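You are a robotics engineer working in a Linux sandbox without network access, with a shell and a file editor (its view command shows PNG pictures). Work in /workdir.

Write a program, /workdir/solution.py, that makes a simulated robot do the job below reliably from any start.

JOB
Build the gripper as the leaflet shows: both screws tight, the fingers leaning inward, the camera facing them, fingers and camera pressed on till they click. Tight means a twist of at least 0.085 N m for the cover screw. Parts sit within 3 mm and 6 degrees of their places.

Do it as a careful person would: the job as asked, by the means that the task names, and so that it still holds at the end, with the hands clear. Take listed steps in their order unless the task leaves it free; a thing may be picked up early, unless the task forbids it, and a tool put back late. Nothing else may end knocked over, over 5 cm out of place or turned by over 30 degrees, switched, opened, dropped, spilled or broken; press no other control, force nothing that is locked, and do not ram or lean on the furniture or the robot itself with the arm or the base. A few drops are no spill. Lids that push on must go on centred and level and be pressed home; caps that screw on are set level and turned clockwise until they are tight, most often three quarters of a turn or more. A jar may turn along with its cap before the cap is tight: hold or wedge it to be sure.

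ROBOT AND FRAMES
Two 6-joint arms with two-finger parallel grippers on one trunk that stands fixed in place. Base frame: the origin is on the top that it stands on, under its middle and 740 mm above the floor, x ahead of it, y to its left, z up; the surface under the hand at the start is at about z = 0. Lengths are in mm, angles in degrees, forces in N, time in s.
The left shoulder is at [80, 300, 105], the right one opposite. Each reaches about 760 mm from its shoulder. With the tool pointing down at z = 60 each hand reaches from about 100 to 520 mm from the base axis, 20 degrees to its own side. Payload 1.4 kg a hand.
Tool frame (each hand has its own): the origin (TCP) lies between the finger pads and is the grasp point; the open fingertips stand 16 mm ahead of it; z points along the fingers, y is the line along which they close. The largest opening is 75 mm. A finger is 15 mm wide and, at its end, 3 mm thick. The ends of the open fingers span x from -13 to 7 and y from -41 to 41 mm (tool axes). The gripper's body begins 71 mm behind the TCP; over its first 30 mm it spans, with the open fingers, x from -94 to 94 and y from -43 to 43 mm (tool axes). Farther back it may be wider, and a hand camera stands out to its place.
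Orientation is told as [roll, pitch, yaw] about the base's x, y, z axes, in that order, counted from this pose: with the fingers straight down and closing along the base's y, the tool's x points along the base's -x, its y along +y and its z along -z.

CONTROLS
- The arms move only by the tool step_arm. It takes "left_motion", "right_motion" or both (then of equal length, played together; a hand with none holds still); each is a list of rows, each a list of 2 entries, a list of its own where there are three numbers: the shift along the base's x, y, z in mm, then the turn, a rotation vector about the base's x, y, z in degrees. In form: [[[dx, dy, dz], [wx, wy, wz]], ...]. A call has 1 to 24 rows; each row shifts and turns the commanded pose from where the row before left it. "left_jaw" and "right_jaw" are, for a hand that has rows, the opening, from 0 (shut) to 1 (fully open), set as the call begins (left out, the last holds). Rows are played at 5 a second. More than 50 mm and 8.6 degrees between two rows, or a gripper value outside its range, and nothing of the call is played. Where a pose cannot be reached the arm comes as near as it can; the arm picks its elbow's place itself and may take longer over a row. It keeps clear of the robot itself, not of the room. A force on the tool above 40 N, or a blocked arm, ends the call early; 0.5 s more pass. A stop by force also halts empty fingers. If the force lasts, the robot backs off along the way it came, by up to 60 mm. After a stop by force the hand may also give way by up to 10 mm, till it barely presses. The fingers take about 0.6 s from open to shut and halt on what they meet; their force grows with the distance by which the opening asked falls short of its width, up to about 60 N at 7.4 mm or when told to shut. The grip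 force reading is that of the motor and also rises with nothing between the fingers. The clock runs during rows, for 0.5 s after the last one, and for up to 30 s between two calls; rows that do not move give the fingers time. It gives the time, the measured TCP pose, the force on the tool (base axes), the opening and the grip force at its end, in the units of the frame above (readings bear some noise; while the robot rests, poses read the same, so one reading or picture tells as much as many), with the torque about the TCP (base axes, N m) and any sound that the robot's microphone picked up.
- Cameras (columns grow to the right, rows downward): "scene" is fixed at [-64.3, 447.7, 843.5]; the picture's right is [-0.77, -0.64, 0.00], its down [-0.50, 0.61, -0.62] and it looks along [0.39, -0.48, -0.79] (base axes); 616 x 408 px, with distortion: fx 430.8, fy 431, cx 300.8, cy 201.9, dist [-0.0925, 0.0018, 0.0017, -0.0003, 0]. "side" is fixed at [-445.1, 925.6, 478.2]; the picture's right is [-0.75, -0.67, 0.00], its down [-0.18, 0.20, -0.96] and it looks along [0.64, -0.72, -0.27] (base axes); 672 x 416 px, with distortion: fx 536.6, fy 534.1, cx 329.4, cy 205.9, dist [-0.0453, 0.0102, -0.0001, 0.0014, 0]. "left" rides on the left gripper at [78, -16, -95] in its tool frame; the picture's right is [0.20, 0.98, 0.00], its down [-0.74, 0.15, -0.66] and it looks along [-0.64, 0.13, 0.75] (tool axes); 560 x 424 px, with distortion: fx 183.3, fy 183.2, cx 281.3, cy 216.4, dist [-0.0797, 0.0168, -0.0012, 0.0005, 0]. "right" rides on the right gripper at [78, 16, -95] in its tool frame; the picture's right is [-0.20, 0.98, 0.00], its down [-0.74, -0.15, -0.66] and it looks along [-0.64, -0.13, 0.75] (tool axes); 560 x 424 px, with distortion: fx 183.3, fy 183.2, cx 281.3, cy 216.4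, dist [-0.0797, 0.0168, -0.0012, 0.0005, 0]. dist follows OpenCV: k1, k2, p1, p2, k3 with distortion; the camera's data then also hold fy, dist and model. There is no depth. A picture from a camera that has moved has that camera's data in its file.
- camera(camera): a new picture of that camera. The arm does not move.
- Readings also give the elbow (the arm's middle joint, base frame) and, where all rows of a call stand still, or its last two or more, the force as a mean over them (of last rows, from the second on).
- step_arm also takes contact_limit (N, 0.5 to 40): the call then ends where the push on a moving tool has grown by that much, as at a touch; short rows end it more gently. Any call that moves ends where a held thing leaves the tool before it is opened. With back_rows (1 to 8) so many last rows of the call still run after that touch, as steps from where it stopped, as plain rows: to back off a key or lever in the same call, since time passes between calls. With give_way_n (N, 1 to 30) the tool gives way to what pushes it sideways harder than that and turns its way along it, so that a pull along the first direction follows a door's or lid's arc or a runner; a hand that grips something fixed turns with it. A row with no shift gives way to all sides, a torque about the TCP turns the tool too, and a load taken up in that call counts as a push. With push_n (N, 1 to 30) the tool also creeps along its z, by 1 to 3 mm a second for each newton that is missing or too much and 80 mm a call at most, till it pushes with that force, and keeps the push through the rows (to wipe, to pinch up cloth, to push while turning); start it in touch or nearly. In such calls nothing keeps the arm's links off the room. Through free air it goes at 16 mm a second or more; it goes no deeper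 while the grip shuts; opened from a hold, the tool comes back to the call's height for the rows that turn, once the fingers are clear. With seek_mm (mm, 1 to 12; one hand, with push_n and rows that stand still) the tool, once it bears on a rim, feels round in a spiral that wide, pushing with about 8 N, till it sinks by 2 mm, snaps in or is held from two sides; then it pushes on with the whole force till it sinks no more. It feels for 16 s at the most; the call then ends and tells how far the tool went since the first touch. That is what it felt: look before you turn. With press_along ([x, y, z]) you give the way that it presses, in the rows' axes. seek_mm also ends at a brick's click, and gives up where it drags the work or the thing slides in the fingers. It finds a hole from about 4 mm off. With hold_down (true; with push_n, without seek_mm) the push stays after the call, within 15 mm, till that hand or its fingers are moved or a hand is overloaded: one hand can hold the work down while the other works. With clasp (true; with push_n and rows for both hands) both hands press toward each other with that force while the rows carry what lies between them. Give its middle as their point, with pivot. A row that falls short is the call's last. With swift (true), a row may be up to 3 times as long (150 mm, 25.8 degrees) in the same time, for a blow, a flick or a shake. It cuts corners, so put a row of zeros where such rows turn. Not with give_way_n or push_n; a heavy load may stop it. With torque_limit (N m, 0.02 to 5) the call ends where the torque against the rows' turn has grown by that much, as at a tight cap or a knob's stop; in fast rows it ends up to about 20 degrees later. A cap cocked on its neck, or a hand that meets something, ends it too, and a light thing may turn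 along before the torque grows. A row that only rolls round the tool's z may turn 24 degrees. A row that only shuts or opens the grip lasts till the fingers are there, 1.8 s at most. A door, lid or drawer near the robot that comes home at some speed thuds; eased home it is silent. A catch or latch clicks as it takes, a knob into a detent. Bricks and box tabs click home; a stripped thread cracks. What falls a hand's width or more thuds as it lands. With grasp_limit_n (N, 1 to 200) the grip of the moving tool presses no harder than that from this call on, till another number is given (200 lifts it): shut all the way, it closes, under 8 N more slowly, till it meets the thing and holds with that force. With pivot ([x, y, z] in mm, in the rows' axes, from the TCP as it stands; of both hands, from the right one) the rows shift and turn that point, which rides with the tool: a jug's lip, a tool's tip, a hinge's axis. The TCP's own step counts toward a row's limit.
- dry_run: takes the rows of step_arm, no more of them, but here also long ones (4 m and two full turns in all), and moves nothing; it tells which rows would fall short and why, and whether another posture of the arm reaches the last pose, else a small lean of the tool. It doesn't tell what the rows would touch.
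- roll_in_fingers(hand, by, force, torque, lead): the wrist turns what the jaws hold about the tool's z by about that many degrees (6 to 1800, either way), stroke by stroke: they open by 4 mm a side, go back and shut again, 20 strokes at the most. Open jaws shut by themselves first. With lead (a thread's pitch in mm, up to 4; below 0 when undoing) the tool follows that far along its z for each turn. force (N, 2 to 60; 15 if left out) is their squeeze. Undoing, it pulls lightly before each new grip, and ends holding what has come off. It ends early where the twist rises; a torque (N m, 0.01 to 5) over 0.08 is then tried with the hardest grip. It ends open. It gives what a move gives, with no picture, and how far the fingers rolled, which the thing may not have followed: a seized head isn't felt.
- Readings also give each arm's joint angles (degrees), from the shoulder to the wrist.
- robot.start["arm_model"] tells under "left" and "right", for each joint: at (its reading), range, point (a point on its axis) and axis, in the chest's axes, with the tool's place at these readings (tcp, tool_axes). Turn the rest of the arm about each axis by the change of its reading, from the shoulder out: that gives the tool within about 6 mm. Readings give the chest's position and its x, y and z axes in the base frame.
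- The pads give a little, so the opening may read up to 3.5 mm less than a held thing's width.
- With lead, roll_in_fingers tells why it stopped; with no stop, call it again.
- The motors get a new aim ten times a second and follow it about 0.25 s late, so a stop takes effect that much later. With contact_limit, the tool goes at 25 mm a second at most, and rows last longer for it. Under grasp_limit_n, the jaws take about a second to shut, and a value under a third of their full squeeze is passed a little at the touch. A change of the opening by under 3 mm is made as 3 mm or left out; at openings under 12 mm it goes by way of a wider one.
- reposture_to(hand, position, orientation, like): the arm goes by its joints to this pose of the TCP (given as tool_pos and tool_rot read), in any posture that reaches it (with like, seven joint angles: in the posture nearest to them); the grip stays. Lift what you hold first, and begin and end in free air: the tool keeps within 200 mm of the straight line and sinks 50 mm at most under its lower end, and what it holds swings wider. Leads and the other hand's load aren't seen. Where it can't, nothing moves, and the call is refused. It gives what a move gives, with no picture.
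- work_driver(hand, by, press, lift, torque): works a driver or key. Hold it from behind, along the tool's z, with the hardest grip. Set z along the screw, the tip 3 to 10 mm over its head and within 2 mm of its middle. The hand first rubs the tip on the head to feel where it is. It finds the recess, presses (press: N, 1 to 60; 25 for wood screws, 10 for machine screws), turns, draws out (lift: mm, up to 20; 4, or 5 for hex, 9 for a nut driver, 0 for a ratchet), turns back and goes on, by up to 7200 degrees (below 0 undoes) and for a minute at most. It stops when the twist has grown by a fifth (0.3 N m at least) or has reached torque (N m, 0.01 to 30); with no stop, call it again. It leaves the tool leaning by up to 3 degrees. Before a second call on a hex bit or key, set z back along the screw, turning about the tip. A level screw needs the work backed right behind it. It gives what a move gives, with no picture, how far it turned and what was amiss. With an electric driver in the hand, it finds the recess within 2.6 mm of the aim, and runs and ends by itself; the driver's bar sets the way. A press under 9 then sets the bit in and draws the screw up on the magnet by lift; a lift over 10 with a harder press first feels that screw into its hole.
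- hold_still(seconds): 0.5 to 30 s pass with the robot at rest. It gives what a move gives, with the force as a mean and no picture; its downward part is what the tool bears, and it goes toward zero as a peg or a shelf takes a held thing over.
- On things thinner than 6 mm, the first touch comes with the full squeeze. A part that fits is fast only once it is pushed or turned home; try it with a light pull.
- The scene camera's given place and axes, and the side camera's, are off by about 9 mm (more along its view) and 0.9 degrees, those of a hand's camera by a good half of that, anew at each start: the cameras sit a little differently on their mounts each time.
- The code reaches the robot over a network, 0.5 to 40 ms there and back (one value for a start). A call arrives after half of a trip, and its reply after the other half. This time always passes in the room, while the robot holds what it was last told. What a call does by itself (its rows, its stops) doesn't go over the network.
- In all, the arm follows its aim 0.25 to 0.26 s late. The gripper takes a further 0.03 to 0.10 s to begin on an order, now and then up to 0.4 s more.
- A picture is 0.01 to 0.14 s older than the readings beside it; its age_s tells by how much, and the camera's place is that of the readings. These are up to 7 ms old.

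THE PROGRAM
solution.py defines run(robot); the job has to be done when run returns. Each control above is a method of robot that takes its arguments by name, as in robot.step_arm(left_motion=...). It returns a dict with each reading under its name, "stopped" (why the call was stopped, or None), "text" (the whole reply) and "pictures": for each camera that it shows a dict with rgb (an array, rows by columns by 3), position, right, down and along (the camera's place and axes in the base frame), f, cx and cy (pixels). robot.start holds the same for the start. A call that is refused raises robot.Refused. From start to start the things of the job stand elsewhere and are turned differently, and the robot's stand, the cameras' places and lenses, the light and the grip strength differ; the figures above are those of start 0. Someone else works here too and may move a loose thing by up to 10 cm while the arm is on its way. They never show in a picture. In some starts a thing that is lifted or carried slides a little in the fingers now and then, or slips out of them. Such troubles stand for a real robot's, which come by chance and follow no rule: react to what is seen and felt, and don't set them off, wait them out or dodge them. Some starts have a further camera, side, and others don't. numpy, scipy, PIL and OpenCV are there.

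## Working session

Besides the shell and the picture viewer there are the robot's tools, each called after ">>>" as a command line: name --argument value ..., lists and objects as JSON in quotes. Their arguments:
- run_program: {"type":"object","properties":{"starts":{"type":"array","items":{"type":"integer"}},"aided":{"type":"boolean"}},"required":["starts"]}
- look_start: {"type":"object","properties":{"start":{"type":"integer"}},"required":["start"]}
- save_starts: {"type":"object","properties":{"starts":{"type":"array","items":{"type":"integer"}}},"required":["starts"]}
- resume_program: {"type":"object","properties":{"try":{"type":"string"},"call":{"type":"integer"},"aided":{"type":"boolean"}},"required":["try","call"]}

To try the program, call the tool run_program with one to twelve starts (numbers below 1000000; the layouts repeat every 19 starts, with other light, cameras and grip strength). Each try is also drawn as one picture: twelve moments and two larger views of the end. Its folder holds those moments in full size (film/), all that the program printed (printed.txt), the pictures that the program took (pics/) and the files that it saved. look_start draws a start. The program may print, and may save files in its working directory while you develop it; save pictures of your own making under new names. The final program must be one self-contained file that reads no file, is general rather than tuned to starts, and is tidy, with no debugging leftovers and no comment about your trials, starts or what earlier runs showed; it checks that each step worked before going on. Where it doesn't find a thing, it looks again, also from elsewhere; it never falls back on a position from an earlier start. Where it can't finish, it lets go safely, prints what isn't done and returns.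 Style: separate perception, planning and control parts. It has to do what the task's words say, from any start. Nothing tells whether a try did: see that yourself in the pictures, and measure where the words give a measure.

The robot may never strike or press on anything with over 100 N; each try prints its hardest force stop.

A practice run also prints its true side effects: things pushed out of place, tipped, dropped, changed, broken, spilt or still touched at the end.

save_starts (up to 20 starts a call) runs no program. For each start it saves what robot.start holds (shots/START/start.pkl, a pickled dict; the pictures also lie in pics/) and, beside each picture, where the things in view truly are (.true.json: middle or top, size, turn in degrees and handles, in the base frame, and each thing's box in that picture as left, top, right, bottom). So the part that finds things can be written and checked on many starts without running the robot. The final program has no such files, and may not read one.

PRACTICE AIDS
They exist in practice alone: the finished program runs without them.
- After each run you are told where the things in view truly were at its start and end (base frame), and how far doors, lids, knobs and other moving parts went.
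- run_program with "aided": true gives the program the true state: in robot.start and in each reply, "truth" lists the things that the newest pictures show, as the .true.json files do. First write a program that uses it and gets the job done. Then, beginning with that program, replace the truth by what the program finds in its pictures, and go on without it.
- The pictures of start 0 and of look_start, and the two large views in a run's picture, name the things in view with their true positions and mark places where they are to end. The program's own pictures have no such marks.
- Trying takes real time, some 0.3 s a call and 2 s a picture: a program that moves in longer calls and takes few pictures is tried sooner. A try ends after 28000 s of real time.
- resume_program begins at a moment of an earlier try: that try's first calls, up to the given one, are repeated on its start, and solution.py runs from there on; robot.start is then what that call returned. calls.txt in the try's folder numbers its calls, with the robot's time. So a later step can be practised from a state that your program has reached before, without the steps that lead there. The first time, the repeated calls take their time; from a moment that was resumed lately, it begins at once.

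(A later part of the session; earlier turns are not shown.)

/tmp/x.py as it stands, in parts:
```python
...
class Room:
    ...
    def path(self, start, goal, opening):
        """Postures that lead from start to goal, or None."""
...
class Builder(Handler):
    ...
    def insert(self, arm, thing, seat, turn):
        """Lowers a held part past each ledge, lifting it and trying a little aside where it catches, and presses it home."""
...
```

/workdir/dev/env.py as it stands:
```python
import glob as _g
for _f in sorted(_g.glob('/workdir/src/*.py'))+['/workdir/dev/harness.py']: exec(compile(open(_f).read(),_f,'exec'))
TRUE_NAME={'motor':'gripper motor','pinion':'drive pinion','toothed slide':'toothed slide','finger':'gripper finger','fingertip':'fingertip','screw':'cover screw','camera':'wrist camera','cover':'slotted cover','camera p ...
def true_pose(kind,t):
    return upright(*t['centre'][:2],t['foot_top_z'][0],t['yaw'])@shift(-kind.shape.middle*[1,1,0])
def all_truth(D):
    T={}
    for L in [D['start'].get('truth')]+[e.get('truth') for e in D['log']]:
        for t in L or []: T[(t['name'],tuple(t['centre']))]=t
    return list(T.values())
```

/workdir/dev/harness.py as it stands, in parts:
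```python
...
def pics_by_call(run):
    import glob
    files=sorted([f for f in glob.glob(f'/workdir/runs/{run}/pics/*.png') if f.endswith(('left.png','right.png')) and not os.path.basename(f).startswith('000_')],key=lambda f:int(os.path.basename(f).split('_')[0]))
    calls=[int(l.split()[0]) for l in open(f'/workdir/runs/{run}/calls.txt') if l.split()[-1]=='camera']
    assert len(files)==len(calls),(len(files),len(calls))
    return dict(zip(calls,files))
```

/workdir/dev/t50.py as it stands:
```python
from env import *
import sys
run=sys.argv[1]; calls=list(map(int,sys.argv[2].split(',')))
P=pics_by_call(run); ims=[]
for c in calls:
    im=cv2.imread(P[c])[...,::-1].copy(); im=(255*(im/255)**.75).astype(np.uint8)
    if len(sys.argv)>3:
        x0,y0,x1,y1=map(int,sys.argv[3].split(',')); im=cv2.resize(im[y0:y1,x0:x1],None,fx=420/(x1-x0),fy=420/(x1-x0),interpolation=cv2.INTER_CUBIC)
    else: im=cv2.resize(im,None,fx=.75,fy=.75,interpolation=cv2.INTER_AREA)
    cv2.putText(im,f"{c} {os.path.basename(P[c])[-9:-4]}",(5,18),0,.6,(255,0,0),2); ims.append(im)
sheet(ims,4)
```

```bash
cd /workdir && cat src/k_job.py
```

```text
# ----------------------------------------------------------------------------
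# The job
# ----------------------------------------------------------------------------

LOOSE_KINDS = (HOLDER, COVER, RACK, CAMERA, TIP, PINION, MOTOR, FINGER, SCREW)
MISHAPS = (Trouble, ArithmeticError, LookupError, ValueError, cv2.error)
THREAD = 6.0
TIGHT = 0.14
SEARCH = np.array([0.55 * np.sqrt(max(k - 2, 0)) * np.array([np.cos(2.4 * k), np.sin(2.4 * k)]) for k in range(18)])


@dataclass(eq=False)
class Seat:
    """Where a part belongs on the one under it.

    On its way there it can catch on ledges so many mm higher, and it takes a shove (N) to pass them.
    It is pressed home with up to push (N), or else let go drop mm higher.
    """
    name: str
    kind: Kind
    under: "Seat"
    pose: np.ndarray
    ledges: tuple
    shove: float = 0.0
    push: float = 8.0
    clicks: bool = False
    drop: float = 0.0
    thing: Thing = None

    @property
    def place(self):
        return self.under.thing.pose @ self.pose

    @property
    def nominal(self):
        """Its pose in the housing's axes, as the leaflet has it."""
        return self.under.nominal @ self.pose if self.under else self.pose

    @property
    def slide(self):
        """The seat of the slide with which it runs, if there is one."""
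        return self if self.kind is RACK else self.under and self.under.slide

    def bears(self, thing):
        """Whether that thing sits here."""
        off = as_step(inv(self.place) @ thing.pose @ self.kind.alignment(thing.pose, self.place))
        return norm(off[:3]) < 2.7 and norm(off[3:]) < 15


def leaflet(housing):
    """The seats, in the order of the leaflet."""
    base = Seat("housing", HOUSING, None, np.eye(4), (), thing=housing)
    motor = Seat("motor", MOTOR, base, shift([0, 0, 24.3]), (27.7,), push=0, drop=13)
    pinion = Seat("pinion", PINION, motor, shift([0, 0, 28]), (10,))
    racks = [Seat(f"{which} slide", RACK, base, upright(x, 0, TRAY, turn), (10.5,))
             for which, x, turn in (("first", 36, 0), ("second", -36, 180))]
    cover = Seat("cover", COVER, base, shift([0, 0, RIM]), (17.5, 4))
    screws = [Seat(f"{which} screw", SCREW, base, shift([0, y, LID - 12 + THREAD]), (6,), push=4)
              for which, y in (("first", 32), ("second", -32))]
    fingers = [Seat(rack.name.replace("slide", "finger"), FINGER, rack, shift([0, 0, 15.5]), (12,), push=34, clicks=True)
               for rack in racks]
    tips = [Seat(finger.name + "tip", TIP, finger, shift([-19, 0, 46]), (12,), shove=12, push=20) for finger in fingers]
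    post = Seat("camera post", POST, base, shift([0, 53, 32.2]), (20,))
    camera = Seat("camera", CAMERA, post, shift([0, 0, 74.8]), (10,), push=34, clicks=True)
    return [motor, pinion, *racks, cover, *screws, *fingers, *tips, post, camera]


class Handler:
    """Looks for parts, takes them and sets them down."""

    def __init__(self, robot):
        self.scene = Scene(robot.start)
        self.belief = self.scene.belief
        self.rig = Rig(robot, self.belief)
        self.arms = {hand: Arm(self.rig, hand) for hand in HANDS}
        self.planner = Planner(self.scene, self.rig.postures)
        self.move, self.picture = None, None
        self.lost, self.misleading, self.strayed = [], [], set()

    def survey(self):
        """Looks over the whole table with each hand in turn."""
        if self.scene.pictures: return  # dev
        for hand, arm in self.arms.items():
            self.scene.pictures.append(self.rig.picture(hand, self.rig.robot.start))
            self.scene.see_own_hand(self.scene.pictures[-1])
            arm.travel([arm.solve(shift([-48, 0, 56]) @ turned_about(arm.pose[:3, 3], [0, -8, 0]) @ arm.pose)], 10)
            arm.travel([PARKED])
        for hand, arm in self.arms.items():
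            for postures in SURVEY, SECOND_SURVEY:
                for posture in postures:
                    arm.travel([posture])
                    self.scene.pictures.append(self.rig.picture(hand))
                self.scene.see_own_hand(self.scene.pictures[-1])
                arm.travel([PARKED])
                if self.scene.locate_housing(hand):
                    break
            else:
                raise Trouble("the housing is not to be seen")

    def take_stock(self):
        for kind in LOOSE_KINDS:
            hints = self.scene.search(kind) + [None] * kind.count
            self.lost += [(kind, hint) for hint in hints[:kind.count - len(self.scene.all(kind))]]
            if kind is HOLDER and self.scene.all(HOLDER):
                self.scene.find_post(self.scene.pictures)
        self.planner.clutter = Clutter(self.scene)
        if self.lost:
            self.recover()
            self.planner.clutter = Clutter(self.scene)

    def look(self, hand, *things):
        """Takes a picture and follows the things in it; tells whether it showed the last one."""
        self.picture = self.rig.picture(hand)
        fits = [self.scene.take_bearings(self.picture)]
        fits += [self.scene.follow(thing, self.picture) for thing in things if thing.kind is not HOUSING]
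        self.fits = fits[:1] + [f and round(f.agreement, 2) for f in fits[1:]]  # dev
        return bool(fits[-1])

    def views(self, points, targets, count, but=None):
        """Takes so many pictures of the points, one by one and from different sides."""
        for hand, tool in itertools.islice(self.planner.viewpoints(points, targets, but), count + 4):
            if count == 0:
                return
            try:
                self.go(self.arms[hand], tool, VIEW_OPENING)
            except Trouble as trouble:
                print(trouble)
                continue
            self.look(hand)
            count -= 1
            yield self.picture

    def inspect(self, thing, times=1):
        """Looks at a thing from close by, from several sides if need be; tells whether it is where it should be."""
        seen = 0
        for picture in self.views(thing.points, CLOSE_BY, times + 1, thing):
            seen += bool(self.scene.follow(thing, picture))
            log("inspect", thing.kind.name, picture.hand, seen)
            snap(self, [thing])
            if seen == times:
                break
        return seen > 0

    def examine(self, thing):
        """Finds out anew how a thing lies; tells whether it is there at all."""
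        found = self.scene.reconsider(thing, list(self.views(thing.points, CLOSE_BY, 4, thing)))
        log("examined", found, truth_of(self, thing))
        snap(self, [thing])
        return found

    def hunt(self, kind, near=None):
        """Looks for a missing thing: around where it was last known to be, then everywhere."""
        self.strayed.add(kind)
        pictures = []
        cleared = [place for place in self.misleading if (norm(self.misleading - place, axis=1) < 15).sum() > 2]

        def possible(place):
            free = kind is not POST or self.planner.clutter.gap(np.array([[*place[:2], 10, 0]]))[0] > 5
            return free and all(norm(place[:2] - old[:2]) > 15 for old in cleared)

        for points, count in self.planner.hiding_places(near):
            pictures += self.views(points, FROM_AFAR, count)
            suspects = self.scene.suspects(kind, pictures[-8:], possible)
            log("hunt", kind.name, points.mean(0), len(pictures), self.scene.debug)
            for suspect in suspects[:2]:
                thing = self.belief.add(kind, footed(kind, suspect.pose, near), np.eye(6))
                if self.examine(thing):
                    if kind is HOLDER:
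                        self.scene.find_post(pictures)
                    return True
                cleared.append(thing.middle)
                self.belief.things.remove(thing)
        return False

    def lose(self, thing):
        """Forgets how a thing lies, and notes that it has to be looked for."""
        self.lost.append((thing.kind, self.belief.located(thing, self.rig.postures)[0][:3, 3]))
        self.belief.things.remove(thing)

    def distrust(self, thing):
        """Loses a thing that could not be taken; a place that keeps misleading is not believed again."""
        self.misleading.append(thing.middle)
        self.lose(thing)

    def recover(self):
        while self.lost:
            self.hunt(*self.lost.pop(0))

    def go(self, arm, goal, opening=None):
        """Brings the hand to a pose by a clear way, the other arm standing aside."""
        for other in self.arms.values():
            if other is not arm:
                self.park(other)
        (posture,), (room,) = arm.true.solve(goal)
        if room < 1:
            raise Trouble(f"the {arm.hand} arm cannot reach that far")
        self.reach(arm, posture, opening)

    def park(self, arm):
        if np.abs(arm.posture - PARKED).max() > 5:
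            self.reach(arm, PARKED)

    def reach(self, arm, posture, opening=None):
        path = self.planner.room(arm.hand).path(arm.posture, posture, max(opening or 0, arm.opening))
        if path is None:
            raise Trouble(f"no clear way for the {arm.hand} arm")
        arm.travel(path, opening)

    def close_on(self, thing, hold):
        """Comes down on a thing, looking again and again, and shuts the jaws; tells whether they hold it."""
        arm = self.arms[hold.hand]
        for stages in ((12, 2),), ((3, 1.2), (0, 0.8)):
            for height, within in stages:
                arm.settle(shift([0, 0, height]) @ thing.pose @ hold.pose, within)
            self.look(hold.hand, *thing.company, thing)
        return hold.grip.fits(arm.jaws(0, 4))

    def pick(self, move):
        """Makes sure that a thing is still there, and takes it up."""
        thing, hold, hand = move.thing, move.hold, move.hold.hand
        arm, rise = self.arms[hand], approach(thing.kind, move.up)

        def above():
            return shift([0, 0, rise]) @ thing.pose @ hold.pose

        def come_over():
            self.go(arm, above(), hold.grip.opening)
            for axis in (0, 1) * bool(thing.company):
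                self.belief.loosen_jointly([*thing.company, thing], 4, axis)
            return self.look(hand, *thing.company, thing)

        self.belief.loosen(thing, level_spread(thing.kind, thing.pose, 2, 2, 0, 0, 0, 3))
        hidden = self.scene.bared(apply(above(), self.belief.mounts[hand][:3, 3]), thing.points, thing).mean() < 0.6
        if hidden or not come_over():
            if not self.inspect(thing, 2):
                self.distrust(thing)
                raise Trouble("it is not where it was")
            come_over()
        log("over", self.fits, hidden, truth_of(self, thing))
        snap(self, [thing])
        if not self.close_on(thing, hold):
            log("missed", arm.opening, truth_of(self, thing))
            self.distrust(thing)
            arm.jaws(hold.grip.opening, 3)
            arm.rise(rise)
            raise Trouble("it was not between the fingers")
        self.belief.hand_over(thing, hand, self.rig.postures)
        self.belief.clamp(thing, hold)
        self.move, thing.company = move, ()
        self.lift(arm, thing)
        self.look(hand, thing)
        log("lifted", as_step(hold.pose @ thing.pose), self.fits, arm.opening, truth_of(self, thing))

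    def lift(self, arm, thing):
        """Raises a held thing, or lets go of it if it does not come along."""
        for _ in range(2):
            arm.rise(15)
            if arm.held_back:
                arm.relax()
                self.let_go(arm, thing)
                self.distrust(thing)
                raise Trouble("it is stuck fast")

    def let_go(self, arm, thing):
        self.belief.hand_over(thing, None, self.rig.postures)
        grip, self.move = self.move.hold.grip, None
        arm.jaws(grip.opening - 1, 3)
        arm.rise(approach(thing.kind, thing.up))

    def set_down(self, arm, thing, spot):
        """Leaves a held thing on the table; if it may topple, it is looked for anew."""
        def goal(height):
            return shift([0, 0, height]) @ spot @ inv(thing.pose)

        self.go(arm, goal(25))
        self.look(arm.hand, thing)
        arm.settle(goal(4), 2, thing.middle)
        arm.slide([goal(height) for height in np.linspace(3, -4, 8)], 2)
        log("set down", as_step(inv(spot) @ arm.pose @ thing.pose), arm.force)
        arm.relax()
        self.let_go(arm, thing)
        if spot[2, 2] < 0.99:
            self.lose(thing)
        else:
            self.belief.reset(thing, upright(*thing.pose[:2, 3], 0, yaw_of(thing.pose)), spread(1.5, 1.5, 0.1, 0.1, 0.1, 2))
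            thing.clear = self.look(arm.hand, thing)
            snap(self, [thing])

    def empty_hands(self):
        """Sets down what a hand still carries, or notes that it has slipped out; opens jaws that are shut."""
        if self.move:
            move, arm = self.move, self.arms[self.move.hold.hand]
            if move.hold.grip.fits(arm.jaws(0)):
                self.lift(arm, move.thing)
                self.set_down(arm, move.thing, self.planner.resting_place(move))
                move.thing.clear = False
            else:
                print(f"The {move.thing.kind.name} has slipped out of the fingers.")
                self.move = None
                self.lose(move.thing)
                arm.rise(20)
        for arm in self.arms.values():
            if arm.shut:
                arm.jaws(arm.opening + SPARE, 3)
                arm.rise(25)


class Builder(Handler):
    """Fits the parts, one seat after the other."""

    def __init__(self, robot):
        super().__init__(robot)
        self.seats, self.todo = [], {"find the parts and fit them": None}

    def steps(self):
        for seat in self.seats:
            yield f"fit the {seat.name}", partial(self.fit, seat)
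            if seat.kind is SCREW:
                yield f"tighten the {seat.name}", partial(self.tighten, seat)
        yield "centre the slides", self.centre

    def build(self):
        if self.seats: return self.go_on()  # dev
        self.survey()
        checkpoint(self, "survey")
        self.take_stock()
        self.seats = leaflet(self.scene.housing)
        self.todo = dict(self.steps())
        checkpoint(self, "stock")
        self.go_on()  # dev
    def go_on(self):  # dev
        for name, step in list(self.todo.items()):
            self.planner.attempts = []
            self.persist(name, step)
            del self.todo[name]
            print(f"Done: {name}.")
            checkpoint(self, name.replace("fit the", "").replace(" the", "").replace(" ", ""))

    def persist(self, name, step):
        """Tries a step until it has worked, clearing up after each failure."""
        for _ in range(12):
            try:
                self.empty_hands()
                return step()
            except MISHAPS as trouble:
                print(f"Trying to {name}: {trouble}.")
                log(__import__("traceback").format_exc() * (not isinstance(trouble, Trouble)))
        raise Hopeless(f"all tries to {name} have failed")

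    def loose(self, kind):
        """The things of a kind that are still to be fitted, each of them well known."""
        for thing in self.scene.all(kind):
            if not thing.fitted and not thing.clear and not self.examine(thing):
                self.lose(thing)
        self.recover()
        if all(thing.fitted for thing in self.scene.all(kind)) and not self.hunt(kind):
            raise Hopeless(f"the {kind.name} is nowhere to be seen")
        return [thing for thing in self.scene.all(kind) if not thing.fitted]

    def fit(self, seat):
        """Brings a part to its seat, by way of spots on the table if it needs another hold."""
        if not seat.under.thing:
            self.fit(seat.under)
        turns = seat.kind.likenesses
        for _ in range(5):
            things = self.loose(seat.kind)
            for thing in things:
                if seat.bears(thing) and not seat.clicks:
                    return self.accept(thing, seat)
            places = seat.place @ shift([0, 0, seat.drop]) @ turns
            move = self.planner.choose(things, places, seat.ledges[0] - seat.drop + 12)
            if not move.thing:
                for thing in things:
                    self.distrust(thing)
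                raise Trouble("no hand can take it there")
            log(seat.name, move.merit, move.hold.hand, move.hold.grip, move.hold.liking, move.up, move.place, move.spot is not None and (move.spot[:2, 3], move.spot[2, :3]))
            arm = self.arms[move.hold.hand]
            self.planner.attempts.append(move.hold)
            self.pick(move)
            if move.spot is None:
                self.insert(arm, move.thing, seat, turns[move.place])
                return self.release(arm, move.thing, seat)
            self.set_down(arm, move.thing, move.spot)
        raise Trouble("no hold leads to the seat")

    def insert(self, arm, thing, seat, turn):
        """Lowers a held part past each ledge, lifting it and trying a little aside where it catches, and presses it home."""
        def held():
            return thing.pose @ inv(turn)

        def goal(height, aside=(0, 0)):
            return seat.place @ shift([*aside, height]) @ inv(held())

        def offset():
            return (inv(seat.place) @ arm.pose @ held())[:3, 3]

        def press(force):
            arm.push(goal(offset()[2], offset()[:2] / 2), force, held()[:3, 3])

        def look():
            self.look(arm.hand, seat.under.thing, thing)
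            log("slip", self.move.hold.slip(thing.pose))
            if self.move.hold.slip(thing.pose) > 9:
                raise Trouble("it has slid too far in the fingers")

        self.go(arm, goal(seat.ledges[0] + 12))
        look()
        log("arrived", self.fits, offset(), arm.opening, truth_of(self, thing))
        arm.sounds.clear()
        for ledge in seat.ledges:
            drift, caught = np.zeros(2), ledge
            for aside in SEARCH:
                arm.settle(goal(caught + 2.5, aside - drift), 0.7, held()[:3, 3])
                look()
                snap(self, [thing, seat.under.thing]) if not aside.any() else 0
                arm.slide([goal(height, aside - drift) for height in np.linspace(caught + 1.5, ledge - 7, 9)], 2)
                drift += 0.4 * (offset()[:2] - aside)
                if seat.shove:
                    press(seat.shove)
                log("tried", self.fits, aside, offset(), arm.force)
                if offset()[2] < ledge - min(3, 0.55 * ledge) - 0.17 * seat.shove:
                    break
                caught = np.clip(offset()[2] - 1, ledge, ledge + 6)
            else:
                raise Trouble("it does not go in")
        aside = offset()[:2] / 2
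        arm.slide([goal(height, aside) for height in np.linspace(offset()[2] - 3, seat.drop - (not seat.drop), 6)], 2)
        for force in np.linspace(0, seat.push, int(seat.push / 4) + 1)[1:]:
            if seat.clicks and arm.sounds:
                break
            press(force)
        log("pushed", seat.push and force, offset(), arm.force, arm.sounds)
        arm.relax()
        log("relaxed", offset(), arm.force)
        if seat.clicks and not arm.sounds:
            self.doubt_ends(seat.under)
            raise Trouble("it does not click")
        if not seat.clicks and offset()[2] > max((seat.ledges[-1] + seat.drop) / 2, 4):
            raise Trouble("it does not go home")

    def doubt_ends(self, seat):
        """Only one end of the post takes the camera: a post that has fallen over is now taken to stand on its head."""
        if seat.kind is POST and POST in self.strayed:
            self.belief.relabel(seat.thing, END_OVER_END)
            seat.thing.fitted, seat.thing = False, None

    def release(self, arm, thing, seat):
        """Lets go of a part in its seat, and makes sure that it sits there."""
        self.let_go(arm, thing)
        self.belief.relabel(thing, seat.kind.alignment(thing.pose, seat.place))
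        thing.pose = thing.pose @ shift([0, 0, -seat.drop])
        self.belief.loosen(thing, spread(2, 2, 2, 2, 2, 2))
        if seat.under.slide:
            self.loosen_slides(0.8)
        self.belief.assume(partial(self.belief.relative, thing, seat.under.thing, self.rig.postures),
                           seat.pose, [0.5, 0.5, 1.5, 0.5, 0.5, 1 if seat.kind.period else 30])
        thing.fitted = True
        seen = self.look(arm.hand, thing) or self.inspect(thing) or self.examine(thing)
        log("left", self.fits, as_step(inv(seat.place) @ thing.pose), truth_of(self, thing))
        snap(self, [thing, seat.under.thing])
        if not seen and self.hunt(thing.kind, thing.middle):
            self.belief.things.remove(thing)
            raise Trouble("it has fallen off its seat")
        if not seat.bears(thing) and not seat.clicks:
            thing.fitted, thing.clear = False, False
            raise Trouble("it does not sit right")
        self.accept(thing, seat)

    def accept(self, thing, seat):
        self.belief.relabel(thing, seat.kind.alignment(thing.pose, seat.place))
        seat.thing, thing.fitted = thing, True

    def tighten(self, seat):
        """Turns a screw down with the fingers until it twists back hard."""
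        housing, screw, home = seat.under.thing, seat.thing, seat.pose @ shift([0, 0, -THREAD])
        hand, tools = self.planner.stroke(screw, housing.pose @ home)
        if len(tools) < 6:
            raise Trouble("there is no room to turn it")
        arm, stroke, turned = self.arms[hand], inv(housing.pose) @ tools, 0.0
        self.go(arm, shift([0, 0, 25]) @ tools[0], 20)
        self.look(hand, screw)
        tools = housing.pose @ stroke
        twists = [0.0, 0.0]
        while turned < 360 * THREAD + 1200:
            arm.settle(tools[0], 1.2)
            arm.jaws(0, 4)
            reached, twist = arm.twist_through(shift([0, 0, -3 * (turned < 300)]) @ tools)
            turned, twists = turned + max(reached, 3) * Planner.STROKE_STEP, [twists[1], twist]
            arm.relax()
            arm.jaws(20)
            if min(twists) > TIGHT:
                break
            arm.slide(tools[reached::-1], 0)
        log("turned", hand, len(tools), turned, twists, arm.sounds)
        arm.rise(25)
        self.belief.loosen(screw, spread(0.2, 0.2, 3, 0.1, 0.1, 1))
        screw.pose = housing.pose @ home @ shift([0, 0, max(THREAD - turned / 360, 0) / 2])
        seen = self.look(hand, screw) or self.inspect(screw)
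        height = (inv(housing.pose @ home) @ screw.pose)[2, 3]
        log("tight", self.fits, height, truth_of(self, screw))
        snap(self, [screw, housing])
        if min(twists) <= TIGHT or not seen or height > 1.8:
            raise Trouble("it is not tight yet")

    def loosen_slides(self, sigma):
        """Allows for a shift of the slides and of what they carry; the pinion couples them, with some play."""
        first, second = ([seat.thing for seat in self.seats if seat.thing and seat.slide is slide]
                         for slide in self.seats if slide.kind is RACK)
        for things, share in (first + second, 1), (first, 0.3), (second, 0.3):
            self.belief.loosen_jointly(things, share * sigma)

    def slides_drift(self):
        """Looks how far the slides stand outward of their places."""
        tips = [seat for seat in self.seats if seat.kind is TIP]
        things = self.scene.all(FINGER) + [seat.thing for seat in tips]
        self.loosen_slides(1.5)
        pictures = self.views(np.vstack([seat.thing.points for seat in tips]), CLOSE_BY, 3)
        if not sum(bool(self.scene.follow(thing, picture)) for picture in pictures for thing in things):
            raise Trouble("the fingers are not to be seen")
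        log("drift", [(inv(self.scene.housing.pose @ s.nominal) @ s.thing.pose)[0, 3] for s in self.seats if s.slide], slides_truth(self))
        snap(self, things[::-1], 50)
        return np.mean([(inv(self.scene.housing.pose @ seat.nominal) @ seat.thing.pose)[0, 3] for seat in tips])

    def centre(self):
        """Pressing parts on shifts the slides: leads them back to their places by a fingertip."""
        play, drift = 0.7, 0.0
        for _ in range(6):
            before, drift = drift, self.slides_drift()
            play = max(play + 0.6 * np.sign(before * drift), 0.3)
            tip, hold = self.planner.best_hold(self.scene.all(TIP), across(11, 10, y=18))
            if abs(drift) < 0.4 or not tip:
                return
            arm = self.arms[hold.hand]
            self.go(arm, shift([0, 0, 30]) @ tip.pose @ hold.pose, hold.grip.opening)
            self.look(arm.hand, tip)
            if self.close_on(tip, hold):
                log("gripped", arm.pose[:3, 3], arm.force, slides_truth(self))
                arm.creep(-np.sign(drift) * tip.pose[:3, 0], abs(drift) + play)
                log("led", arm.pose[:3, 3], arm.force)
            self.empty_hands()

    def withdraw(self):
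        """Leaves both hands empty and clear of everything."""
        for step in (self.empty_hands, self.empty_hands, *(partial(self.park, arm) for arm in self.arms.values())):
            try:
                step()
            except MISHAPS as trouble:
                print(trouble)


def run(robot):
    builder = Builder(robot)
    try:
        builder.build()
    except (Hopeless, *MISHAPS) as trouble:
        print(f"Not finished, as {trouble}. Still to do: {', '.join(builder.todo)}.")
    else:
        print("The gripper is built.")
    builder.withdraw()
```

```bash
cd /workdir && ls runs/051_start207/pics/*.png | tail -16; python - <<'E'
import sys; sys.path.insert(0,'dev')
from env import *
P=pics_by_call('runs/051_start207'); print(sorted(P)[-16:])
P=pics_by_call('runs/051_start209'); print(sorted(P))
E
sed -n '560,900p' runs/051_start209/calls.txt | awk '$4=="camera"{printf "%s(%s) ",$1,$2}'
```

```text
runs/051_start207/pics/788_left.png
runs/051_start207/pics/792_right.png
runs/051_start207/pics/798_left.png
runs/051_start207/pics/800_left.png
runs/051_start207/pics/802_left.png
runs/051_start207/pics/804_left.png
runs/051_start207/pics/809_left.png
runs/051_start207/pics/820_left.png
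runs/051_start207/pics/822_left.png
runs/051_start207/pics/827_right.png
runs/051_start207/pics/831_left.png
runs/051_start207/pics/833_left.png
runs/051_start207/pics/837_left.png
runs/051_start207/pics/850_left.png
runs/051_start207/pics/852_left.png
runs/051_start207/pics/857_right.png
565(1031.1) 570(1039.2) 575(1047.1) 580(1055.0) 586(1063.7) 594(1073.9) 603(1085.0) 610(1094.5) 616(1103.3) 625(1114.3) 633(1124.4) 638(1132.4) 647(1143.3) 653(1152.0) 659(1160.7) 668(1171.7) 675(1185.3) 681(1193.9) 683(1196.3) 685(1201.0) 687(1205.8) 692(1219.0) 696(1232.1) 699(1234.3) 702(1235.9) 706(1241.8) 709(1248.7) 711(1250.2) 718(1259.6) 724(1268.3) 728(1275.5) 733(1283.4) 742(1294.4) 751(1305.3) 760(1316.2) 764(1323.4) 771(1332.8) 779(1343.0) 787(1353.2) 792(1361.2) 799(1370.6) 803(1377.8) 807(1385.0) 816(1396.0) 825(1406.9) 833(1423.8) 839(1432.2) 841(1436.4) 843(1441.1) 845(1445.8) 850(1459.7) 853(1473.7) 855(1475.2) 863(1480.5) 867(1486.5) 870(1497.7) 873(1499.3) 882(1510.6) 891(1521.8) Traceback (most recent call last):
  File "<stdin>", line 3, in <module>
  File "/workdir/dev/harness.py", line 120, in pics_by_call
    calls=[int(l.split()[0]) for l in open(f'/workdir/runs/{run}/calls.txt') if l.split()[-1]=='camera']
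                                      ~~~~^^^^^^^^^^^^^^^^^^^^^^^^^^^^^^^^^^
FileNotFoundError: [Errno 2] No such file or directory: '/workdir/runs/runs/051_start207/calls.txt'
```

```bash
cd /workdir/dev && python - <<'E'
from env import *
P=pics_by_call('051_start207'); print(sorted(P)[-14:])
P=pics_by_call('051_start209'); print([c for c in sorted(P) if 500<c<960])
E
python t50.py 051_start207 $(python - <<'E'
from env import *
P=pics_by_call('051_start207'); print(",".join(map(str,sorted(P)[-12:])))
E
) 130,90,430,330; cp /tmp/a.png /tmp/b.png;  python t50.py 051_start209 540,552,565,586,616,653,675,687,711,742,787,833,845,855,873,882 160,100,420,320 || true
```

```text
[742, 744, 746, 748, 753, 764, 766, 771, 775, 777, 781, 793, 795, 800]
[503, 507, 509, 512, 520, 530, 533, 535, 543, 547, 549, 552, 558, 565, 570, 575, 580, 586, 594, 603, 610, 616, 625, 633, 638, 647, 653, 659, 668, 675, 681, 683, 685, 687, 692, 696, 699, 702, 706, 709, 711, 718, 724, 728, 733, 742, 751, 760, 764, 771, 779, 787, 792, 799, 803, 807, 816, 825, 833, 839, 841, 843, 845, 850, 853, 855, 863, 867, 870, 873, 882, 891, 903, 906, 908, 912, 916, 919, 923, 935, 937, 940, 942, 944, 947, 951, 953, 956]Traceback (most recent call last):
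  File "/workdir/dev/t50.py", line 6, in <module>
    im=cv2.imread(P[c])[...,::-1].copy(); im=(255*(im/255)**.75).astype(np.uint8)
                  ~^^^
KeyError: 540
```

```bash
cd /workdir/dev && python t50.py 051_start209 543,549,552,565,586,616,653,675,687,711,742,787,833,845,855,873,882,891,903,906 160,100,420,320
```

```text
(no output)
```

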